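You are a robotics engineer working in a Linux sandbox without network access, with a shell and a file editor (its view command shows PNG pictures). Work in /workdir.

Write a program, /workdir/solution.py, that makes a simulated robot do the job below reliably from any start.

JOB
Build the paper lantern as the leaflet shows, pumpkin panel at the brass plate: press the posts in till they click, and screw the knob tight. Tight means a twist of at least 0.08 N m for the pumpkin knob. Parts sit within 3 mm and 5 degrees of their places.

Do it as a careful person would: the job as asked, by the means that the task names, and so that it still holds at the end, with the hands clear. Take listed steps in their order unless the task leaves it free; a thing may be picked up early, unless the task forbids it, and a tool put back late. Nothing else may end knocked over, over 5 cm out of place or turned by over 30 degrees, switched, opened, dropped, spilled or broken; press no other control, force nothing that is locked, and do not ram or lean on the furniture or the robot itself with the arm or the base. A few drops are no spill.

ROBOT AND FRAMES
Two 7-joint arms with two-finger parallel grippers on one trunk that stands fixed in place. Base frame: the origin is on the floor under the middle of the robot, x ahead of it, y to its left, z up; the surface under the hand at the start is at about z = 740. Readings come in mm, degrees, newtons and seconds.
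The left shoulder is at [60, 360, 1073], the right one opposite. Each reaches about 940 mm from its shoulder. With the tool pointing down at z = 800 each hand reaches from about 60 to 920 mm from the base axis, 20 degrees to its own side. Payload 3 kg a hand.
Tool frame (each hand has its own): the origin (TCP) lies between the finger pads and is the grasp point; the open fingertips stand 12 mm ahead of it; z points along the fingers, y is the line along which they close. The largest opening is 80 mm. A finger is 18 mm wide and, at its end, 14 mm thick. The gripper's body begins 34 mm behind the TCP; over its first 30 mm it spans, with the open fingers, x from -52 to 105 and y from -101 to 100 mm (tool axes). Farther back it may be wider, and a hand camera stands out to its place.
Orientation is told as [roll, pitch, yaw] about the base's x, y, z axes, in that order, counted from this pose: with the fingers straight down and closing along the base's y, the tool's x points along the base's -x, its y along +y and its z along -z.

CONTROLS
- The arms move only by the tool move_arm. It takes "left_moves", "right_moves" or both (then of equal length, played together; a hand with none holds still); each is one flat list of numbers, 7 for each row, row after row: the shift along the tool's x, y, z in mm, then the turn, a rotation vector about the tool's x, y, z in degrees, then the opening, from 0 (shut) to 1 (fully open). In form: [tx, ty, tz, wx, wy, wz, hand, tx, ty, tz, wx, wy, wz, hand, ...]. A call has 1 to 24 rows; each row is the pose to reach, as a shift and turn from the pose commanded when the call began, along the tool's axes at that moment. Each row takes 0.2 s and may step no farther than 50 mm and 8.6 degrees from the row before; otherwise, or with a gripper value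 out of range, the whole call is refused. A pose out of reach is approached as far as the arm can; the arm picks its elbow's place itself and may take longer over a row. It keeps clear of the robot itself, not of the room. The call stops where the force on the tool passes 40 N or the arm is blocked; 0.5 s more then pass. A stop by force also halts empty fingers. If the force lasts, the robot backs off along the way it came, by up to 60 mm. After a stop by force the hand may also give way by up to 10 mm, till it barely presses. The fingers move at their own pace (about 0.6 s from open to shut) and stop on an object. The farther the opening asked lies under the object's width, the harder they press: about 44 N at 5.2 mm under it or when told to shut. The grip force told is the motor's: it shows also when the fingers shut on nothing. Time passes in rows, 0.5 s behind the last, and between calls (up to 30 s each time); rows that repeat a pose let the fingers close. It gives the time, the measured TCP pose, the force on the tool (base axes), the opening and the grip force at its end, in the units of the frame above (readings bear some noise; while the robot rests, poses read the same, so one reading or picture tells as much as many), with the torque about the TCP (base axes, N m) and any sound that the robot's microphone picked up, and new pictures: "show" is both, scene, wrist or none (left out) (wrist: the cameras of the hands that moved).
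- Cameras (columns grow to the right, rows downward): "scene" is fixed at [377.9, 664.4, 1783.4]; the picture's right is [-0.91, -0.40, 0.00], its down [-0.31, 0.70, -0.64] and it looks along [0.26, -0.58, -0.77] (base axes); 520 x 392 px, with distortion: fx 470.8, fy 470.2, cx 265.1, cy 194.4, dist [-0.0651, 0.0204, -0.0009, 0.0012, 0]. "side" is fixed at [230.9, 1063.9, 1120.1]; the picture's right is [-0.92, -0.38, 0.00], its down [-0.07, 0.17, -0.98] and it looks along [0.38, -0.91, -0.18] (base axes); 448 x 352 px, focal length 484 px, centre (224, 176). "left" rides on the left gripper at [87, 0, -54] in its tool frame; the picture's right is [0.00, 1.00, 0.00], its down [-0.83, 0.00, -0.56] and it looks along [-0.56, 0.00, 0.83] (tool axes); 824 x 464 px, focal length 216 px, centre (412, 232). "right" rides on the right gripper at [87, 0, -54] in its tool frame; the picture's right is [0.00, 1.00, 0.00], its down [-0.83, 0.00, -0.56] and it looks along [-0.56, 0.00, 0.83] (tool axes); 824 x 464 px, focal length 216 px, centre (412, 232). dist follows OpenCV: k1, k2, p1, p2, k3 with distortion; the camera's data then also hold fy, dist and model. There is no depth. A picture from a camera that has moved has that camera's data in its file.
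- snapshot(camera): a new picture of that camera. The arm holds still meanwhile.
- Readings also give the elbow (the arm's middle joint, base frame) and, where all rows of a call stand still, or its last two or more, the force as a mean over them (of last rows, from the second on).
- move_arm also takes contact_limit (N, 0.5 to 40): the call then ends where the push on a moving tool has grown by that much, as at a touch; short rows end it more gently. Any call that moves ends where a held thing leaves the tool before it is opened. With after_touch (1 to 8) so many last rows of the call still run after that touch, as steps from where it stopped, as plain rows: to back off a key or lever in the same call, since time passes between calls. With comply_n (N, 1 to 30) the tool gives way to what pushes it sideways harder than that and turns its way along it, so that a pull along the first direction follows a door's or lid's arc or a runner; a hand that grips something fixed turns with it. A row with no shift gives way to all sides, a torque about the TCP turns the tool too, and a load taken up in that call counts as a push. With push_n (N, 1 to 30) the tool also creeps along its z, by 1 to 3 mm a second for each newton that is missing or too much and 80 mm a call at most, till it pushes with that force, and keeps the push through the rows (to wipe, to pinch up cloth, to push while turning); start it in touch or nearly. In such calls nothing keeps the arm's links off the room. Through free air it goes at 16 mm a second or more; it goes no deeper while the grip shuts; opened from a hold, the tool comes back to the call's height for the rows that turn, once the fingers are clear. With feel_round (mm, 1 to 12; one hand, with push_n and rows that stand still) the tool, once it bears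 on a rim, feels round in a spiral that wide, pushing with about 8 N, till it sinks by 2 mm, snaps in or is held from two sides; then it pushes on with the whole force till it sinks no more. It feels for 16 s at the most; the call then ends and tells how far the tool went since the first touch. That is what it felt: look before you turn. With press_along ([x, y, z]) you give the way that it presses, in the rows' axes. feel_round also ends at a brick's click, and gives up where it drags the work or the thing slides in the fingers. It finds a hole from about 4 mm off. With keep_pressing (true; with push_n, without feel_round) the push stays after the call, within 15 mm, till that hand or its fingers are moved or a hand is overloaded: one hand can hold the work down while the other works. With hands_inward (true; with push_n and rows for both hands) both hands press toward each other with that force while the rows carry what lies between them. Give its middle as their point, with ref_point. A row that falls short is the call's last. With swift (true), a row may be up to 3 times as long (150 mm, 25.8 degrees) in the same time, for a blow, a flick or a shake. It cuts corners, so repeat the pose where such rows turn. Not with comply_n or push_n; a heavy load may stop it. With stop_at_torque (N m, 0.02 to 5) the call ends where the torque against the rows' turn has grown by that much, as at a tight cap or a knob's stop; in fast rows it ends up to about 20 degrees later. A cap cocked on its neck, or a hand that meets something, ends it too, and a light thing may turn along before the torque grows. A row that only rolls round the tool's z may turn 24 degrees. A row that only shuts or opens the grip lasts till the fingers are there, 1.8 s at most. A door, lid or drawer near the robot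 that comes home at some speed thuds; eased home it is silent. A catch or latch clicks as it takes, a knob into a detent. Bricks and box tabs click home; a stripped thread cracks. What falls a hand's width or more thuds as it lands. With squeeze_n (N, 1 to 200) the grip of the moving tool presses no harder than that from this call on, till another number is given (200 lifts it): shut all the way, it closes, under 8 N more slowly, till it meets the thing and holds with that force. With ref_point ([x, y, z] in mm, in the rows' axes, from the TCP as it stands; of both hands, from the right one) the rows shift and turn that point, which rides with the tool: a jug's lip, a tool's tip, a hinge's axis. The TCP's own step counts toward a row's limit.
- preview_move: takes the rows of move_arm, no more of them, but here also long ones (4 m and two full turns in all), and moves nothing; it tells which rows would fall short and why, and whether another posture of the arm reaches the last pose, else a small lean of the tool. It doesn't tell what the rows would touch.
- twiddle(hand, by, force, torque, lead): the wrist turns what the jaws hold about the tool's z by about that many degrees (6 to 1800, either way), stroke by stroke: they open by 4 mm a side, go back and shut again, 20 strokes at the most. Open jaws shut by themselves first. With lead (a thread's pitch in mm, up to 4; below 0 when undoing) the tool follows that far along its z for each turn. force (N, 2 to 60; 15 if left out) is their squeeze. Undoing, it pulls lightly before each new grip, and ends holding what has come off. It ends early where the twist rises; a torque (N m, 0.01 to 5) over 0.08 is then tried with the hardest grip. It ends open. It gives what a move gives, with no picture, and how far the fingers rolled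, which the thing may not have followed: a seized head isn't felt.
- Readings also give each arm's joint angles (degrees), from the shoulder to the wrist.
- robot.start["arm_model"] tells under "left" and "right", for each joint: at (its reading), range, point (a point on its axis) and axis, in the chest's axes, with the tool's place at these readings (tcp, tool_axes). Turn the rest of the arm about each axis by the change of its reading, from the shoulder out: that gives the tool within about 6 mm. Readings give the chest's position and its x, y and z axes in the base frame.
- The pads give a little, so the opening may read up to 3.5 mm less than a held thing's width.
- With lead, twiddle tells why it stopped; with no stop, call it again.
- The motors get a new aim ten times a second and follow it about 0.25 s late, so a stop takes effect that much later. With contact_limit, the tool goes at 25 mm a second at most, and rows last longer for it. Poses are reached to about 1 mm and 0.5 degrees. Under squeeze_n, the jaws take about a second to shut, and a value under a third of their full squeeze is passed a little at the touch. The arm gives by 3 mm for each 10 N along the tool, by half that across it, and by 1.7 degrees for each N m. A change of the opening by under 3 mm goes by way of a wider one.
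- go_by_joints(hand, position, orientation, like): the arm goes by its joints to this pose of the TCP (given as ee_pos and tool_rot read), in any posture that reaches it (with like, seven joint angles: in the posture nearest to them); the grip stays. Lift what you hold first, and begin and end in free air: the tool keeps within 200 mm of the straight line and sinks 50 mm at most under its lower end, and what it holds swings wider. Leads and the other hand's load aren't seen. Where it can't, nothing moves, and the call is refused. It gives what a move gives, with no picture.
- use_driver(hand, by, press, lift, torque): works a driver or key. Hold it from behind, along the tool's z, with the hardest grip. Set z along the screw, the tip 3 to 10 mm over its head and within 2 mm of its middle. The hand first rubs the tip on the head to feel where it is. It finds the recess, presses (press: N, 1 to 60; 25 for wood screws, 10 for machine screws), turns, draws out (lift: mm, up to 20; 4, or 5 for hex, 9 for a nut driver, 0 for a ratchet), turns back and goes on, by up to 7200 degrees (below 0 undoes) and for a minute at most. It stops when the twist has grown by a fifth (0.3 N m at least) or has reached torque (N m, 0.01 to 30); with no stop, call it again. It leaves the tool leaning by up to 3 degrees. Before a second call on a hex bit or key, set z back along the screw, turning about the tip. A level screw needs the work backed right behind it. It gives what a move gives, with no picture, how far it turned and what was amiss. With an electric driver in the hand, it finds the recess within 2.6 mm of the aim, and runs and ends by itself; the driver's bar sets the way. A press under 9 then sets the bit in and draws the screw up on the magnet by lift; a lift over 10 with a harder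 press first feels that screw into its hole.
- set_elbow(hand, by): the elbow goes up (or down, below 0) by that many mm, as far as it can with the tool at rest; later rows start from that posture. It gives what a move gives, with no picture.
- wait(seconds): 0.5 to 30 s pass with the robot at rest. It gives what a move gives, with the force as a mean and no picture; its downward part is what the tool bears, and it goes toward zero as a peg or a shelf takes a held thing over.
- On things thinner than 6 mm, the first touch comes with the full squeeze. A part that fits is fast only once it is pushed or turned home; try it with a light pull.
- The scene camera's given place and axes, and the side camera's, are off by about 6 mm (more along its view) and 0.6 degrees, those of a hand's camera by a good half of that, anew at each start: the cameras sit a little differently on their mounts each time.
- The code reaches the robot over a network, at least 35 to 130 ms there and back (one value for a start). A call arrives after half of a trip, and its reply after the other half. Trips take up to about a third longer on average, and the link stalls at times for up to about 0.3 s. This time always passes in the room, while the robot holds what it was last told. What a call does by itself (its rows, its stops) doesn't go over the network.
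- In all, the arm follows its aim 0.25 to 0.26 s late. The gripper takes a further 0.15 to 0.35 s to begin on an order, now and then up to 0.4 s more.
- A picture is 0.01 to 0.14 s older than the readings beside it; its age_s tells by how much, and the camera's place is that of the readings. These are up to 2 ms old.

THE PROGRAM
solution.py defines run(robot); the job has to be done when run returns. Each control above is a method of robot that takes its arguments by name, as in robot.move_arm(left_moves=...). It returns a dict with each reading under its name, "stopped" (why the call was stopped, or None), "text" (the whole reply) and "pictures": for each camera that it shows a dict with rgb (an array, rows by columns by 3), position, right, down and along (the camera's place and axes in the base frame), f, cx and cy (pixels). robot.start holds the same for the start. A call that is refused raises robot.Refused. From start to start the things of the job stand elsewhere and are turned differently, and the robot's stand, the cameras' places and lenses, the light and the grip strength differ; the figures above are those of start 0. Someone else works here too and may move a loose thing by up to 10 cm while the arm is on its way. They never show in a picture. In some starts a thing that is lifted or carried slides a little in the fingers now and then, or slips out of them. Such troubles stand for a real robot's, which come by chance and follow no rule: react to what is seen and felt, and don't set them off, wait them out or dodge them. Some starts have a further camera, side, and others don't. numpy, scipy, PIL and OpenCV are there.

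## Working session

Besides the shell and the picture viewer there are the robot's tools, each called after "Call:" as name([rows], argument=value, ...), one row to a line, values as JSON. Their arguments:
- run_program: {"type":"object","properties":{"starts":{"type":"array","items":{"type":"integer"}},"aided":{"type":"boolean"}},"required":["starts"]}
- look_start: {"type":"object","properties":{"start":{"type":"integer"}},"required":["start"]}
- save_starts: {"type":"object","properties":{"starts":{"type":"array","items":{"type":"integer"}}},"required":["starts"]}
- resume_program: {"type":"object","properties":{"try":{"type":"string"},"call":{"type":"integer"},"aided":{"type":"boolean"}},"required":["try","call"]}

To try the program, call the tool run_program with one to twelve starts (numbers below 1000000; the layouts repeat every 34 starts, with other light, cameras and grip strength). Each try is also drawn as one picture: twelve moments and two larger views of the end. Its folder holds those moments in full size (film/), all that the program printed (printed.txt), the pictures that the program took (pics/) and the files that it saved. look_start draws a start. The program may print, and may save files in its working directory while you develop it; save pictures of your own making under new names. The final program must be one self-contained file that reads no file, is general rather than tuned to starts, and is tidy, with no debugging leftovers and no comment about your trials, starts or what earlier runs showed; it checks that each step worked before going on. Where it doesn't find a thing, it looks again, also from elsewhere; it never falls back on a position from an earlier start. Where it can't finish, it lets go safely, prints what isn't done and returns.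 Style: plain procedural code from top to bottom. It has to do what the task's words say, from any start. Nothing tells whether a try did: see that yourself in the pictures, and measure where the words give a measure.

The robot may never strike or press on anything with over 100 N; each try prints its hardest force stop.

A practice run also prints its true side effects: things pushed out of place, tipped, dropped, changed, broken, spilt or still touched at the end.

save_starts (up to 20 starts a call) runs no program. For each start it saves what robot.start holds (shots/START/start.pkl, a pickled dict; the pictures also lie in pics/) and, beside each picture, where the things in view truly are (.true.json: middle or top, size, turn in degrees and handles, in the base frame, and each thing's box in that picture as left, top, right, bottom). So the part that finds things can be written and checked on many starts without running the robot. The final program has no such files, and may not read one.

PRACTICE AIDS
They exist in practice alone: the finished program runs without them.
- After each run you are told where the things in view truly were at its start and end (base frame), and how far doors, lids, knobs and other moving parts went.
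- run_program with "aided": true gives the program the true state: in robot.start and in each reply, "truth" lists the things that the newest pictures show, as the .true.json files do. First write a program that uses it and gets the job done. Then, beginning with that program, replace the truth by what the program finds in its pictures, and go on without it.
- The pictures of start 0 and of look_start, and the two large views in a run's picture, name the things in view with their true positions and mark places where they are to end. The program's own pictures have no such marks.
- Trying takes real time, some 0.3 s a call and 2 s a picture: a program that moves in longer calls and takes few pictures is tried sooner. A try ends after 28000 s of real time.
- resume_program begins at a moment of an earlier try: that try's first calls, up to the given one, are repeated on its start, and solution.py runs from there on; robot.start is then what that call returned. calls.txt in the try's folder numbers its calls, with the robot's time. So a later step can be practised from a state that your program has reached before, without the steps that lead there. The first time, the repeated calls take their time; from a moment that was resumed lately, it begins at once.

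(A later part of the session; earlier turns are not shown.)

```bash
cd /workdir && md5sum solution.py dev/final_d.py && wc -l solution.py && ls runs | tail -15 && cat runs/038_start6033/printed.txt | tail -30
```

```text
43d457fb2fed452ae79bdd511a1dd351  solution.py
43d457fb2fed452ae79bdd511a1dd351  dev/final_d.py
1415 solution.py
037_start2076
037_start2077
037_start2078
038_start6001
038_start6004
038_start6007
038_start6010
038_start6013
038_start6016
038_start6019
038_start6022
038_start6025
038_start6028
038_start6031
038_start6033
The tea light has slid in the fingers.
The acorn panel has slipped out of the fingers.
Stopped: no hand can take the acorn panel as it lies. Not done: acorn panel, leaf panel, bat panel, pumpkin panel, roof, knob.
```

View /workdir/runs/038_start6033/film.png

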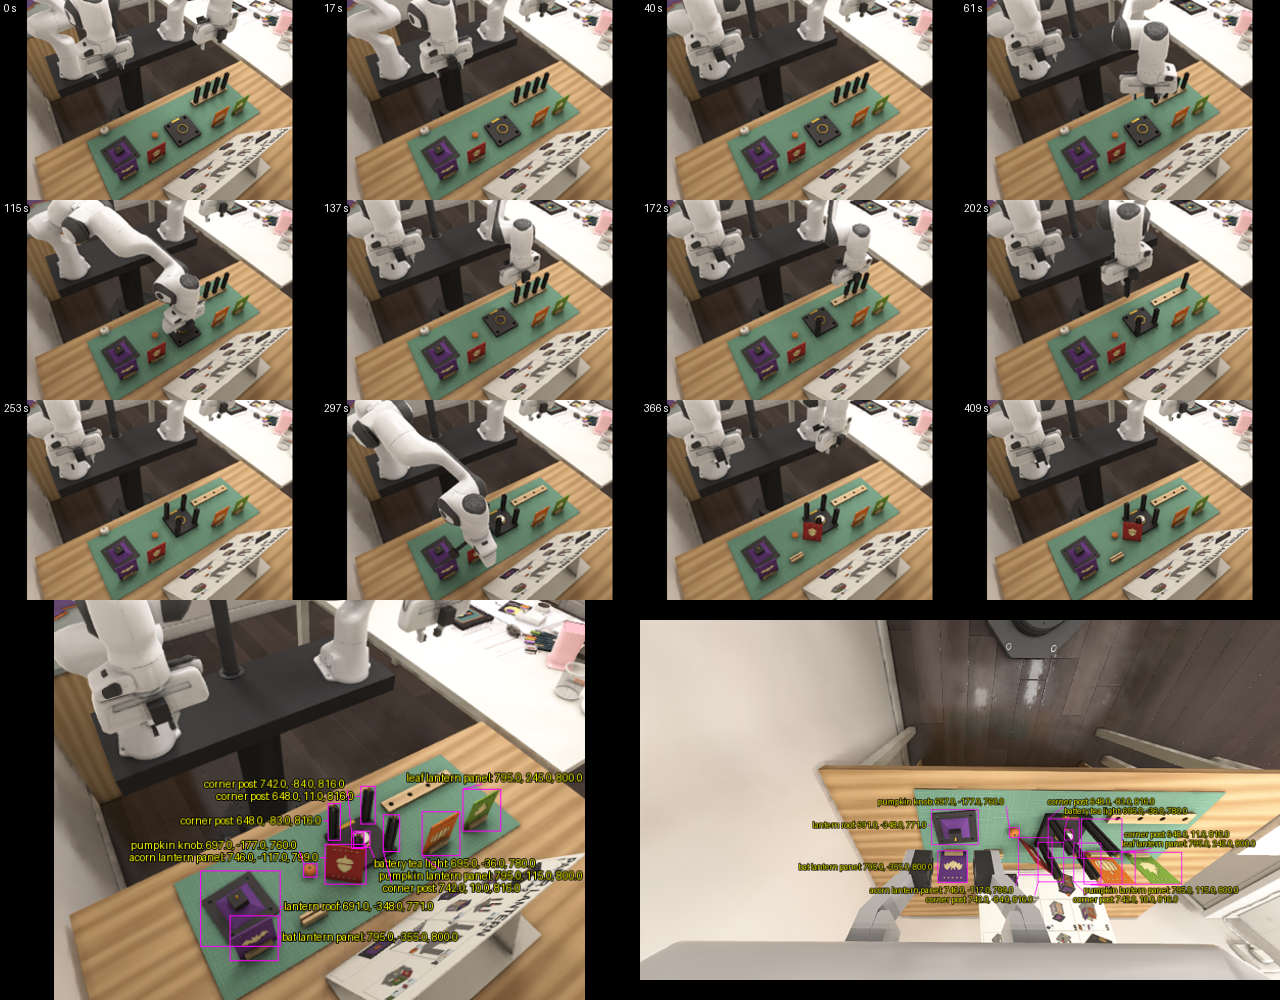

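```bash
cd /workdir && ls src dev runs/038_start6033 runs/038_start6033/film && wc -l src/* && cat mk.sh && tail -40 runs/038_start6033/calls.txt | cut -c1-200
```

```text
dev:
cal0.pkl
drop.py
e1.py
e10.py
e11.py
e12.py
e13.py
e14.py
e15.py
e16.py
e17.py
e18.py
e2.py
e3.py
e4.py
e5.py
e6.py
e7.py
e8.py
e9.py
ed.py
fallen.py
final.py
final_a.py
final_b.py
final_c.py
final_c_unrun.py
final_d.py
fit0.py
lib0.py
lib1.py
m1.py
m2.py
m3.py
off.py
src_v1
src_v2
src_v3
src_v4
src_v5
src_v6
t1.py
t10.py
t11.py
t12.py
t13.py
t14.py
t15.py
t16.py
t17.py
t18.py
t19.py
t2.py
t20.py
t21.py
t22.py
t23.py
t24.py
t25.py
t26.py
t27.py
t28.py
t29.py
t3.py
t30.py
t31.py
t32.py
t33.py
t4.py
t5.py
t6.py
t7.py
t8.py
t9.py
v.py
wrap.py
x.py
z.py

runs/038_start6033:
calls.txt
film
film.png
pics
printed.txt
solution.py

runs/038_start6033/film:
00_0s.png
01_17s.png
02_40s.png
03_61s.png
04_115s.png
05_137s.png
06_172s.png
07_202s.png
08_253s.png
09_297s.png
10_366s.png
11_409s.png

src:
a_geometry.py
b_kit.py
c_vision.py
d_motion.py
e_finding.py
f_planning.py
g_job.py
   85 src/a_geometry.py
  130 src/b_kit.py
  296 src/c_vision.py
  131 src/d_motion.py
  239 src/e_finding.py
  136 src/f_planning.py
  437 src/g_job.py
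 1454 total
#!/bin/bash
cd /workdir; cat src/[a-z]_*.py dev/wrap.py $1 > solution.py; python -c "import solution" && wc -l solution.py
226 340.5 s move_arm
227 340.6 s snapshot
228 345.2 s move_arm
229 346.6 s move_arm
230 347.3 s move_arm
231 347.4 s snapshot
232 349.6 s move_arm
233 350.4 s move_arm
234 351.4 s go_by_joints
235 353.8 s move_arm
236 354.5 s move_arm
237 354.6 s snapshot
238 357.8 s move_arm
239 358.6 s move_arm
240 358.6 s snapshot
241 360.5 s move_arm
242 361.2 s move_arm
243 361.3 s snapshot
244 365.9 s move_arm
245 367.3 s move_arm
246 368.0 s move_arm
247 368.1 s snapshot
248 377.8 s move_arm
249 379.3 s move_arm
250 380.5 s go_by_joints
251 383.2 s move_arm
252 384.0 s move_arm
253 384.0 s snapshot
254 386.6 s move_arm
255 387.4 s move_arm
256 387.5 s snapshot
257 388.8 s move_arm
258 389.6 s move_arm
259 389.6 s snapshot
260 393.3 s move_arm
261 394.5 s set_elbow
262 395.3 s move_arm
263 395.3 s snapshot
264 408.1 s move_arm
265 408.8 s move_arm
```

```bash
cd /workdir && sed -n 1,520p solution.py
```

```text
"""Builds the paper lantern: posts, tea light, four panels, roof and knob.

Every part is modelled as a few convex pieces. The same pieces serve to find the part in
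the hand cameras' pictures, to measure its pose by its edges, and to keep the hands clear.
Lengths are in mm, angles in degrees, and poses are 4 x 4 matrices in the base frame.
"""
import contextlib
import itertools

import cv2
import numpy as np
from scipy.ndimage import gaussian_filter1d, map_coordinates
from scipy.spatial import ConvexHull
from scipy.spatial.transform import Rotation


# ---------------------------------------------------------------- poses

def pose(position=(0, 0, 0), turn=(0, 0, 0)):
    """The pose with this position and this rotation vector."""
    matrix = np.eye(4)
    matrix[:3, :3] = Rotation.from_rotvec(turn, degrees=True).as_matrix()
    matrix[:3, 3] = position
    return matrix


def upright(x, y, z, yaw=0.0):
    return pose((x, y, z), (0, 0, yaw))


def shifted(matrix, x=0.0, y=0.0, z=0.0):
    return pose((x, y, z)) @ matrix


def turn_of(matrix):
    return Rotation.from_matrix(matrix[:3, :3]).as_rotvec(degrees=True)


def yaw_of(matrix):
    return np.degrees(np.arctan2(-matrix[0, 1], matrix[1, 1]))


def lean_of(matrix):
    return np.degrees(np.arccos(min(1.0, abs(matrix[2, 2]))))


def apart(a, b):
    """The level distance between two poses."""
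    return np.linalg.norm(a[:2, 3] - b[:2, 3])


def angle_between(a, b):
    return np.linalg.norm(turn_of(inverse(a) @ b))


def carried(matrix, points):
    return np.asarray(points, float) @ matrix[:3, :3].T + matrix[:3, 3]


inverse = np.linalg.inv


# ---------------------------------------------------------------- shapes

def piece(points, colour=None, inset=3.0, solid=True):
    """A convex piece. Its colour shows at least inset mm deep inside its outline."""
    points = np.array(points, float)
    planes = np.unique(ConvexHull(points).equations.round(5), axis=0) if solid else None
    return {"points": points, "planes": planes, "colour": colour, "inset": inset}


def corners(xs, ys, zs):
    return list(itertools.product(xs, ys, zs))


def lathed(profile, x=0.0, y=0.0, count=24):
    """Points on a round body, from its (radius, height) pairs."""
    angles = np.linspace(0, 2 * np.pi, count, endpoint=False)
    return [(x + r * np.cos(a), y + r * np.sin(a), z) for r, z in profile for a in angles]


def placed(shape, matrix):
    back = inverse(matrix)
    return [dict(p, points=carried(matrix, p["points"]),
                 planes=None if p["planes"] is None else p["planes"] @ back) for p in shape]


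# ---------------------------------------------------------------- the kit and the hand

TABLE_Z = 740.0
# Counted from the mat's middle: the part of the table that is searched, and its front edge.
TABLE_SPAN = np.array([190.0, 510.0])
TABLE_FRONT = -205.0
MAT_Z = 746.0
MAT_HALF = np.array([150.0, 400.0])
FOOT_TOP = 16.0
SOCKETS = [(47.0, -47.0), (47.0, 47.0), (-47.0, -47.0), (-47.0, 47.0)]
POST_SEAT = 6.0
POST_IN_RACK = 2.0
ROOF_SEAT = 126.0
KNOB_SEAT = 42.0
KNOB_PITCH = 1.0
# How far ahead of the TCP the fingertips hold a panel's edge.
TIP_DEPTH = 4.0
LOOSE = ("tea light", "knob", "roof")

# Each shape has its origin in the middle of its underside. The foot's brass plate faces its -x,
# and a panel's front faces its -x.
FOOT = ([piece(lathed([(24.4, 21.9)]), "brass", 1.5, solid=False),
         piece(corners((-62, 62), (-62, 62), (0, 16)), "dark", 4.0),
         piece(corners((-62.7, -52.7), (-22.1, 22.1), (16,)), "brass", 0, solid=False)]
        + [piece(corners((x - 6.3, x + 6.3), (y - 6.3, y + 6.3), (16,)), "hole", 0, solid=False)
           for x, y in SOCKETS])
POST = [piece(corners((-8.9, 8.9), (-8.9, 8.9), (10.3, 118.4)) + corners((-7.7, 7.7), (-7.7, 7.7), (119.9,)), "dark"),
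        piece(lathed([(2.7, 120.1), (2.7, 124.9), (1.6, 127.4)], count=12), "brass", 2.0),
        piece(corners((-5.8, 5.8), (-5.8, 5.8), (1.5, 10.3)) + corners((-4.5, 4.5), (-4.5, 4.5), (0,)), "dark", 0)]
PANEL_POINTS = corners((-1.5, 1.5), (-41.2, 41.2), (3, 108.1)) + corners((-1.5, 1.5), (-37.3, 37.3), (0,))
HOLDER = [piece(corners((-8.5, 8.5), (-30, 30), (0, 20)))]
RACK = [piece(corners((-15, 15), (-31, 31), (-2, 9.3)))]
TEA_LIGHT = [piece(lathed([(19.1, 1.1), (19.1, 17.5)]), "white", 4.0),
             piece(lathed([(2, 17.5), (4, 26), (0.5, 37)], count=8))]
ROOF = [piece(corners((-40, 40), (-40, 40), (5.5,)), "purple", 4.0, solid=False),
        piece(corners((-61.7, 61.7), (-61.7, 61.7), (0, 5)), "dark", 4.0),
        piece(corners((-38, 38), (-38, 38), (5,)) + corners((-16.5, 16.5), (-16.5, 16.5), (21,))),
        piece(corners((-16.5, 16.5), (-16.5, 16.5), (21, 42))),
        piece(lathed([(2.9, 42), (2.9, 49), (2, 51.2)], count=12), "brass", 0)]
KNOB = [piece(lathed([(14.8 * np.cos(a), 10.8 + 14.3 * np.sin(a)) for a in np.radians(range(-42, 37, 13))], count=16),
              "orange", 4.0),
        piece(lathed([(2.5, 19), (2, 28)], count=6))]
LEAFLET = [piece(corners((0,), (-210, 210), (0,)) + corners((172,), (-210, 210), (265,))
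                 + corners((193,), (-200, 200), (0,)), "white", 8.0)]
# How a small thing may lean on the mat's edge.
LEANS = [pose((0, 0, 9)) @ pose(turn=(20 * np.cos(a), 20 * np.sin(a), 0)) @ pose((0, 0, -9))
         for a in np.radians(range(0, 360, 45))]

HAND_BODY = [piece(corners((-13, 13), (-101, 101), (-34,)) + corners((-31, 31), (-103, 103), (-95, -105))),
             piece(corners((-53, -28), (-15, 15), (-43, -79))),
             piece(corners((72, 108), (-15, 15), (-47, -81))),
             piece(corners((75,), (-5, 5), (-64, -74)) + corners((28,), (-5, 5), (-85, -95))),
             piece(lathed([(45, -105), (45, -200)], count=12))]


def gripper_shape(opening):
    shape = list(HAND_BODY)
    for side in (-1, 1):
        near = opening / 2
        shape.append(piece(corners((-9, 9), (side * near, side * (near + 15)), (12.4, -10))))
        shape.append(piece(corners((-9, 9), (side * (near + 7), side * (near + 15)), (-8,))
                           + corners((-11, 11), (side * (near + 14), side * (near + 30)), (-26, -34))))
    return shape


def part(shape, **facts):
    """What is known of a part.

    To find it: the level it rests at, the yaws and leans to try, the stand it sits in, the spread
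    of its pose, and the least match with a picture that counts.
    To grip it: the hands, the height of the grip, the width there, the yaws, tilts, slides and
    asides of the hand that hold it well, and the swings it may make in the hand. A tall part that
    has toppled needs its top grip or its side grip, which override these, as does the park grip
    with which a part is only moved to another place.
    To fit it: its seat in the lantern, the depth it goes in, the push that takes it there, and the
    leeway above the seat within which it is home.
    """
    return {"shape": shape, "level": MAT_Z, "yaws": (0,), "leans": [], "stand": [], "spread": (5, 5, 0, 0, 0, 5),
            "least_match": 0.7, "hands": ("right", "left"), "squeeze": 60, "grip_yaws": range(0, 360, 15),
            "tilts": (0,), "slides": ((0, 0),), "asides": (0,), "scoops": (0,), "swings": (0,), "depth": 0, "push": 4,
            "leeway": 2.5, "has_front": False, "top_grip": {}, "side_grip": {}, "hand": None,
            "park_grip": {"tilts": (0, 4, -4, 8, -8, 12, -12, 20, -20, 30, -30)}, **facts}


def edge_grip(height, tilt, slides):
    """A grip with the fingertips on a panel's edge. If it leans too far for that, they scoop it up."""
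    return {"opening": 13, "height": height, "tilts": (tilt,), "slides": slides,
            "scoops": (0, 20, -20, 35, -35, 45, -45)}


def post(x, y):
    side_grip = {"opening": 27, "height": 45, "grip_yaws": (90, -90), "tilts": (90,),
                 "slides": [(-7, rise) for rise in (0, -15, 15, -30)]}
    park_grip = dict(side_grip, height=60, tilts=(90, -90, 75, -75, 105, -105, 60, -60, 120, -120),
                     slides=[(out, rise) for out in (-7, 7) for rise in (0, 15, -15, 30, -30, 40, -45, 50)])
    return part(POST, level=MAT_Z + POST_IN_RACK, stand=RACK, spread=(4, 4, 0, 0.3, 0.3, 3), hands=("left", "right"),
                height=98, width=17.6, opening=40, grip_yaws=(0, 180), tilts=(0, 8, 16, -8, -16, 24),
                side_grip=side_grip, park_grip=park_grip, seat=upright(x, y, POST_SEAT), depth=10, push=12, leeway=1.0)


def panel(colour, side, hands):
    return part([piece(PANEL_POINTS, colour)], stand=HOLDER, spread=(4, 4, 0, 0, 0.5, 3), hands=hands,
                height=94, width=2.4, opening=25, grip_yaws=(90, -90), swings=range(-12, 13, 2),
                tilts=(0, 8, -8, 16, -16, 22, -22, 28, -28, 40, -40),
                slides=((0, 0), (10, 0), (-10, 0), (20, 0), (-20, 0), (20, 6), (-20, 6)),
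                top_grip=edge_grip(108 + TIP_DEPTH, 0, [(x, 0) for x in (0, 12, -12, 24, -24, 32, -32)]),
                side_grip=edge_grip(45, 90, [(-41 - TIP_DEPTH, z) for z in (0, 10, -10, 20, -20, -32)]),
                seat=upright(0, 0, 0, side) @ upright(-47, 0, FOOT_TOP), depth=109, has_front=True)


def kit():
    """The parts in the order of the leaflet's steps."""
    return {"foot": part(FOOT, yaws=range(-45, 45, 15), height=29.4, width=46.1, opening=64, squeeze=30,
                         tilts=(0, 6, -6, 12, -12), least_match=0.55, has_front=True),
            **{f"post {number}": post(x, y) for number, (x, y) in enumerate(SOCKETS, 1)},
            "tea light": part(TEA_LIGHT, level=MAT_Z - 2, spread=(5, 5, 4, 3, 3, 0), height=19.5, width=36.3,
                              opening=58, squeeze=30, asides=(0, 8, -8, 14, -14), seat=upright(0, 0, FOOT_TOP),
                              depth=6, leans=LEANS),
            "acorn panel": panel("red", -90, ("right", "left")),
            "leaf panel": panel("green", 180, ("left", "right")),
            "bat panel": panel("purple", 90, ("right", "left")),
            "pumpkin panel": panel("orange", 0, ("left", "right")),
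            "roof": part(ROOF, yaws=range(-40, 50, 10), spread=(5, 5, 1, 0.5, 0.5, 5), height=36, width=33.8,
                         opening=55, grip_yaws=(0, 90, 180, 270), tilts=(0, 10, -10), asides=(0, 8, -8, 14, -14),
                         swings=range(-12, 13, 2), seat=upright(0, 0, ROOF_SEAT), depth=8, push=6),
            "knob": part(KNOB, spread=(5, 5, 2, 0, 0, 0), height=15.5, width=27.7, opening=50, squeeze=30,
                         asides=(0, 8, -8, 14, -14), seat=upright(0, 0, ROOF_SEAT + KNOB_SEAT), depth=9,
                         leeway=7.3)}


# ---------------------------------------------------------------- seeing

# Where a hand camera sits by design: its right, down and viewing axes and its place, in the tool frame.
CAMERA_PITCH = np.radians(34.25)
CAMERA_MOUNT = np.array([[0, -np.cos(CAMERA_PITCH), -np.sin(CAMERA_PITCH), 87],
                         [1, 0, 0, 0],
                         [0, -np.sin(CAMERA_PITCH), np.cos(CAMERA_PITCH), -54],
                         [0, 0, 0, 1]])
MAT_RGB = np.array([125.0, 180.0, 152.0])
# For each colour: weights on red, green and blue that grow toward the inside of such a piece.
CONTRAST = {"dark": (-0.33, -0.34, -0.33), "hole": (-0.66, -0.68, -0.66), "brass": (0.7, 0.3, -1.0),
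            "purple": (0.2, -1.0, 0.8), "white": (0.3, 0.0, 0.7), "orange": (1.0, -0.4, -0.6),
            "red": (0.6, -0.8, -0.2), "green": (0.0, 0.8, -1.0),
            "grey": [(-0.33, -0.34, -0.33), (0.67, -2.34, 0.67)]}
# The colours that have no edges inside a piece, other than by shading.
PLAIN_COLOURS = ("purple", "orange", "red", "green")

mounts = {"left": CAMERA_MOUNT.copy(), "right": CAMERA_MOUNT.copy()}
gains = {}


def white_balance(rgb):
    """The gain on each channel that gives the cutting mat its known colour."""
    r, g, b = rgb.reshape(-1, 3).astype(float).T
    greenish = (g > 1.15 * r) & (b > 0.65 * g) & (b < 1.15 * g) & (g > 50) & (g < 250)
    if greenish.sum() < 3000:
        return None
    return MAT_RGB / np.median(np.c_[r, g, b][greenish], axis=0)


def colour_masks(rgb):
    hue, sat, val = cv2.split(cv2.cvtColor(cv2.GaussianBlur(rgb, (0, 0), 0.7), cv2.COLOR_RGB2HSV))
    dark = (val < 115) & (sat < 0.3 + 8 / (val + 1))
    mat = (hue > 120) & (hue < 185) & (sat > 0.14)
    return {"dark": dark, "mat": mat, "grey": dark & ~mat,
            "brass": (hue > 30) & (hue < 70) & (sat > 0.5),
            "purple": (hue > 250) & (hue < 305) & (sat > 0.33),
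            "white": (sat < 0.17) & (val > 135),
            "orange": (hue > 10) & (hue < 34) & (sat > 0.56),
            "red": ((hue > 340) | (hue < 10)) & (sat > 0.5),
            "green": (hue > 70) & (hue < 112) & (sat > 0.42)}


def look_alike(a, b):
    """Grey is the dark colour too, but told from the shadows on the mat."""
    return a == b or {a, b} == {"dark", "grey"}


def make_view(hand, picture, tool, opening):
    gain = white_balance(picture["rgb"])
    if gain is not None:
        gains[hand] = gain
    rgb = (picture["rgb"] * gains.get(hand, np.ones(3))).astype(np.float32)
    return {"hand": hand, "tool": tool, "rgb": rgb, "masks": colour_masks(rgb), "f": picture["f"],
            "centre": np.array([picture["cx"], picture["cy"]]) - 0.5,
            "fingers": placed(gripper_shape(opening), tool)}


def camera_of(view):
    return view["tool"] @ mounts[view["hand"]]


def project(view, points, camera=None):
    local = carried(inverse(camera_of(view) if camera is None else camera), points)
    return local[..., :2] / np.maximum(local[..., 2:], 1e-3) * view["f"] + view["centre"]


def in_picture(view, pixels, border=4):
    height, width = view["rgb"].shape[:2]
    return np.all((pixels > border) & (pixels < np.array([width, height]) - 1 - border), axis=-1)


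def blocked(eye, points, pieces, margin):
    """Which of the points lie behind one of the pieces, each grown by the margin."""
    result = np.zeros(len(points), bool)
    for p in pieces:
        if p["planes"] is None:
            continue
        normals, offsets = p["planes"][:, :3], p["planes"][:, 3] - margin
        start = normals @ eye + offsets
        facing = start > 0
        if facing.any():
            end = points @ normals.T + offsets
            near = np.flatnonzero((end[:, facing] < 0).all(axis=1))
            if len(near):
                crossing = start / (start - end[near] + 1e-12)
                leave = np.where((end[near] > 0) & ~facing, crossing, 1.0).min(axis=1)
                result[near] |= crossing[:, facing].max(axis=1) < leave
    return result


def outlines(view, shape, others, spacing=4.0):
    """The visible outline of each coloured piece: (piece, points, outward normals in the
    picture, outward steps of 1 mm in space, number of points on the whole outline)."""
    camera = camera_of(view)
    eye = camera[:3, 3]
    found = []
    for p in shape:
        if p["colour"] is None or ((p["points"] - eye) @ camera[:3, 2]).min() < 10:
            continue
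        pixels = project(view, p["points"])
        order = cv2.convexHull(pixels.astype(np.float32), returnPoints=False)[:, 0]
        ring, flat = p["points"][order], pixels[order]
        sides = np.roll(flat, -1, axis=0) - flat
        lengths = np.linalg.norm(sides, axis=1) + 1e-9
        ends = np.cumsum(lengths)
        along = np.linspace(0, ends[-1], int(np.clip(ends[-1] / spacing, 12, 240)), endpoint=False) + 0.5
        if len(ring) < 10:
            short = (lengths > 2.5) & (lengths < 3 * spacing)
            along = np.concatenate([along] + [ends[short] - share * lengths[short] for share in (0.35, 0.5, 0.65)])
        side = np.minimum(np.searchsorted(ends, along), len(ends) - 1)
        fraction = (1 - (ends[side] - along) / lengths[side])[:, None]
        points = ring[side] * (1 - fraction) + np.roll(ring, -1, axis=0)[side] * fraction
        normals = np.c_[sides[side, 1], -sides[side, 0]] / lengths[side, None]
        outward = normals @ camera[:3, :2].T
        keep = in_picture(view, project(view, points)) & ~blocked(eye, points, view["fingers"], 1.5)
        keep &= ~blocked(eye, points, shape, -0.3) & ~blocked(eye, points, others, 0.5)
        alike = [q for q in shape + others if look_alike(q["colour"], p["colour"]) and q is not p]
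        keep &= ~blocked(eye, eye + 3 * (points + 1.5 * outward - eye), alike, 0.0)
        if keep.any():
            found.append((p, points[keep], normals[keep], outward[keep], len(points)))
    return found


def colour_at(view, colour, points):
    pixels = project(view, points)
    inside = in_picture(view, pixels, 0)
    columns, rows = np.moveaxis(np.where(inside[..., None], pixels, 0).round().astype(int), -1, 0)
    return view["masks"][colour][rows, columns] & inside


def match(view, shape, others, shifts=np.zeros((1, 3))):
    """For each shift of the shape, how much of its outline parts its colour from another.
    A shape that is mostly hidden scores low."""
    total, weight, whole = np.zeros(len(shifts)), 0.0, 0.0
    for p, points, _, outward, count in outlines(view, shape, others, spacing=7.0):
        if p["inset"] > 0:
            inner = colour_at(view, p["colour"], points - p["inset"] * outward + shifts[:, None])
            outer = colour_at(view, p["colour"], points + 4.5 * outward + shifts[:, None])
            total += np.sqrt(len(points)) * (inner & ~outer).mean(axis=1)
            weight += np.sqrt(len(points))
            whole += np.sqrt(count)
    return total / max(weight, 0.7 * whole, 3.0)


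def search(view, shape, others, centre, span, yaws=(0,), tile=60.0, step=3.0):
    """Likely poses of the shape within span of the centre pose, as (score, pose), the best first."""
    offsets = np.arange(-tile / 2, tile / 2, step)
    shifts = np.array([(x, y, 0.0) for x in offsets for y in offsets])

    def best_near(start):
        scores = match(view, placed(shape, start), others, shifts)
        return scores.max(), shifted(start, *np.median(shifts[scores >= scores.max() - 0.02], axis=0))

    def distinct(candidates):
        kept = []
        for score, where in sorted(candidates, key=lambda item: -item[0]):
            if all(apart(where, other) > 35 for _, other in kept):
                kept.append((score, where))
        return kept[:6]

    counts = np.ceil(np.asarray(span) / tile - 0.5).astype(int)
    tiles = [shifted(centre, i * tile, j * tile) for i, j in itertools.product(*(range(-n, n + 1) for n in counts))]
    found = distinct(best_near(middle) for middle in tiles if colour_at(
        view, shape[0]["colour"], carried(middle, shape[0]["points"])[:, None] + shifts[::3]).any())
    return distinct(best_near(where @ upright(0, 0, 0, yaw)) for _, where in found for yaw in yaws)


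def edges_near(view, colour, pixels, normals, reach):
    """The nearest edge of this colour along each normal: (offsets in pixels, contrasts)."""
    key = "contrast " + colour
    if key not in view:
        view[key] = (view["rgb"] @ np.array(CONTRAST[colour], np.float32, ndmin=2).T).min(axis=2)
    steps = np.arange(-reach - 2, reach + 2.01, 0.25)
    tangents = np.c_[-normals[:, 1], normals[:, 0]]
    profile = 0
    for aside in (-1.0, 0.0, 1.0):
        line = pixels[:, None] + normals[:, None] * steps[:, None] + aside * tangents[:, None]
        profile = profile + map_coordinates(view[key], [line[..., 1], line[..., 0]], order=1, mode="nearest") / 3
    slope = -8 * gaussian_filter1d(profile, 2.4, axis=1, order=1, mode="nearest")
    peaks = (slope[:, 1:-1] >= slope[:, :-2]) & (slope[:, 1:-1] > slope[:, 2:]) & (abs(steps[1:-1]) <= reach)
    merit = np.where(peaks, slope[:, 1:-1] * np.exp(-0.5 * (steps[1:-1] / reach) ** 2), 0)
    best, rows = merit.argmax(axis=1) + 1, np.arange(len(pixels))
    before, top, after = slope[rows, best - 1], slope[rows, best], slope[rows, best + 1]
    fraction = np.clip(0.5 * (before - after) / np.minimum(before - 2 * top + after, -1e-6), -1, 1)
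    offsets = steps[best] + 0.25 * fraction
    found = merit.max(axis=1) > 0
    if colour in PLAIN_COLOURS:
        beyond = pixels + normals * (offsets[:, None] + 3)
        found &= ~map_coordinates(view["masks"][colour], beyond.T[::-1], order=0)
    return offsets, np.where(found, top, 0)


def balanced_mean(values, normals):
    """The mean over an outline, in which its upright and its level stretches count alike."""
    return np.mean(values @ normals ** 2 / (np.sum(normals ** 2, axis=0) + 1e-9))


def edge_share(view, shape, others):
    """How well the outline of each piece lies on edges in the picture, from 0 to 1."""
    shares = [0.0]
    for p, points, normals, _, _ in outlines(view, shape, others):
        offsets, contrast = edges_near(view, p["colour"], project(view, points), normals, 3)
        shares.append(balanced_mean(np.clip((contrast - 8) / 25, 0, 1) * np.exp(-(offsets / 2) ** 2), normals))
    return np.sum(shares) / max(1, len(shares) - 1)


def refine(views, shape, others, start, spread, reaches=(5, 3, 2, 1.5), with_mount=False):
    """Fits the shape's edges to the views, from the start pose. The spread tells how far the pose
    may be off: shifts along and turns about its own axes. The camera's mount may be fitted along
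    with it. Returns the pose and the share of the outline that fits."""
    hand, before = views[0]["hand"], dict(mounts)
    spread = np.r_[spread, (4, 4, 4, 0.6, 0.6, 0.6) if with_mount else np.zeros(6)]
    free = np.flatnonzero(spread)
    change = np.zeros(12)

    def misses(values):
        where, askew = start @ pose(values[:3], values[3:6]), pose(values[6:9], values[9:])
        gaps = []
        for view, points, normals, seen, _ in marks:
            camera = view["tool"] @ before[view["hand"]] @ askew
            gaps.append(((project(view, carried(where, points), camera) - seen) * normals).sum(axis=1))
        return np.concatenate(gaps)

    share = 0.0
    for reach in reaches:
        where = start @ pose(change[:3], change[3:6])
        marks, leeway = [], []
        for view in views:
            for p, points, normals, outward, _ in outlines(view, placed(shape, where), others):
                pixels = project(view, points)
                leeway += list(np.linalg.norm(project(view, points + 0.6 * outward) - pixels, axis=1).clip(min=1))
                offsets, contrast = edges_near(view, p["colour"], pixels, normals, reach)
                marks.append((view, carried(inverse(where), points), normals, pixels + normals * offsets[:, None],
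                              np.clip((contrast - 8) / 25, 0, 1)))
        if not marks:
            return start, 0.0
        trust = np.concatenate([mark[4] for mark in marks])
        for _ in range(4):
            miss = misses(change)
            slopes = np.stack([(misses(change + 0.01 * np.eye(12)[i]) - miss) / 0.01 for i in free], axis=1)
            weights = trust / (1 + (miss / (0.3 * reach)) ** 2) ** 2
            prior = 1 / spread[free] ** 2
            change[free] -= np.linalg.solve(slopes.T @ (weights[:, None] * slopes) + np.diag(prior),
                                            slopes.T @ (weights * miss) + prior * change[free])
        share = balanced_mean((abs(misses(change)) < leeway) & (trust > 0), np.vstack([mark[2] for mark in marks]))
        mounts[hand] = before[hand] @ pose(change[6:9], change[9:])
    return start @ pose(change[:3], change[3:6]), share


def evidence(view, colour, others, table, doubtful):
    """A map of the picture: 1 where the colour shows on the table, and -1 where it doesn't show.
    Where one of the other pieces may account for the colour, it counts as doubtful."""
    camera = camera_of(view)
    pixels = np.dstack(np.indices(view["rgb"].shape[:2])[::-1])
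    rays = np.dstack([(pixels - view["centre"]) / view["f"], np.ones(pixels.shape[:2])]) @ camera[:3, :3].T
    ground = camera[:2, 3] + rays[..., :2] * (TABLE_Z - camera[2, 3]) / np.minimum(rays[..., 2:], -1e-3)
    on_table = (abs(ground - table[:2, 3]) < TABLE_SPAN).all(axis=2)
    votes = np.where(view["masks"][colour], on_table, -1).astype(np.float32)
    for p in others + view["fingers"]:
        if carried(inverse(camera), p["points"])[:, 2].min() > 10:
            outline = cv2.convexHull(project(view, p["points"]).round().astype(np.int32))
            cover = cv2.fillConvexPoly(np.zeros(votes.shape, np.uint8), outline, 1)
            cover = cv2.dilate(cover, np.ones((5, 5))) > 0
            explained = p["colour"] is None or look_alike(p["colour"], colour)
            votes[cover] = votes[cover].clip(-0.5, doubtful if explained else 1)
    return cv2.GaussianBlur(votes, (0, 0), 1.0)


def frame_marks(low, high):
    """Points a little inside the edges of a box."""
    steps = itertools.product(*(np.linspace(-1, 1, max(2, int(size / 9))) for size in high - low))
    return (low + high) / 2 + np.array([v for v in steps if sum(np.abs(v) == 1) > 1]) * (0.45 * (high - low) - 1)


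def votes_for(points, maps):
    """How far the maps of evidence, each with its view, speak for each point."""
    return np.mean([map_coordinates(votes, np.moveaxis(project(view, points), -1, 0)[::-1], order=1)
                    for view, votes in maps], axis=0)


def settle(marks, maps, starts, scatter, turning):
    """Scatters the poses less and less, and keeps those whose marks get the most votes.
    Returns the score and the pose of the best."""
    chance, count = np.random.default_rng(0), 3000
    places, turns = starts[:, :3, 3], Rotation.from_matrix(starts[:, :3, :3])
    for scale in np.geomspace(scatter, 0.5, 16):
        picks = chance.integers(len(places), size=count)
        places = places[picks] + chance.normal(0, scale / 2, (count, 3))
        turns = turns[picks] * Rotation.from_rotvec(chance.normal(0, scale, (count, 3)) * turning, degrees=True)
        scores = votes_for(places[:, None] + marks @ turns.inv().as_matrix(), maps).mean(axis=1)
        best = np.argsort(-scores)[:count // 20]
        places, turns = places[best], turns[best]
    return scores.max(), pose(places[0], turns[0].as_rotvec(degrees=True))


# ---------------------------------------------------------------- moving

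SHOULDERS = {"left": np.array([60.0, 360.0, 1073.0]), "right": np.array([60.0, -360.0, 1073.0])}
MIRROR = {"left": -1, "right": 1}
OTHER = {"left": "right", "right": "left"}
DOWN = np.diag([-1.0, 1.0, -1.0, 1.0])
```

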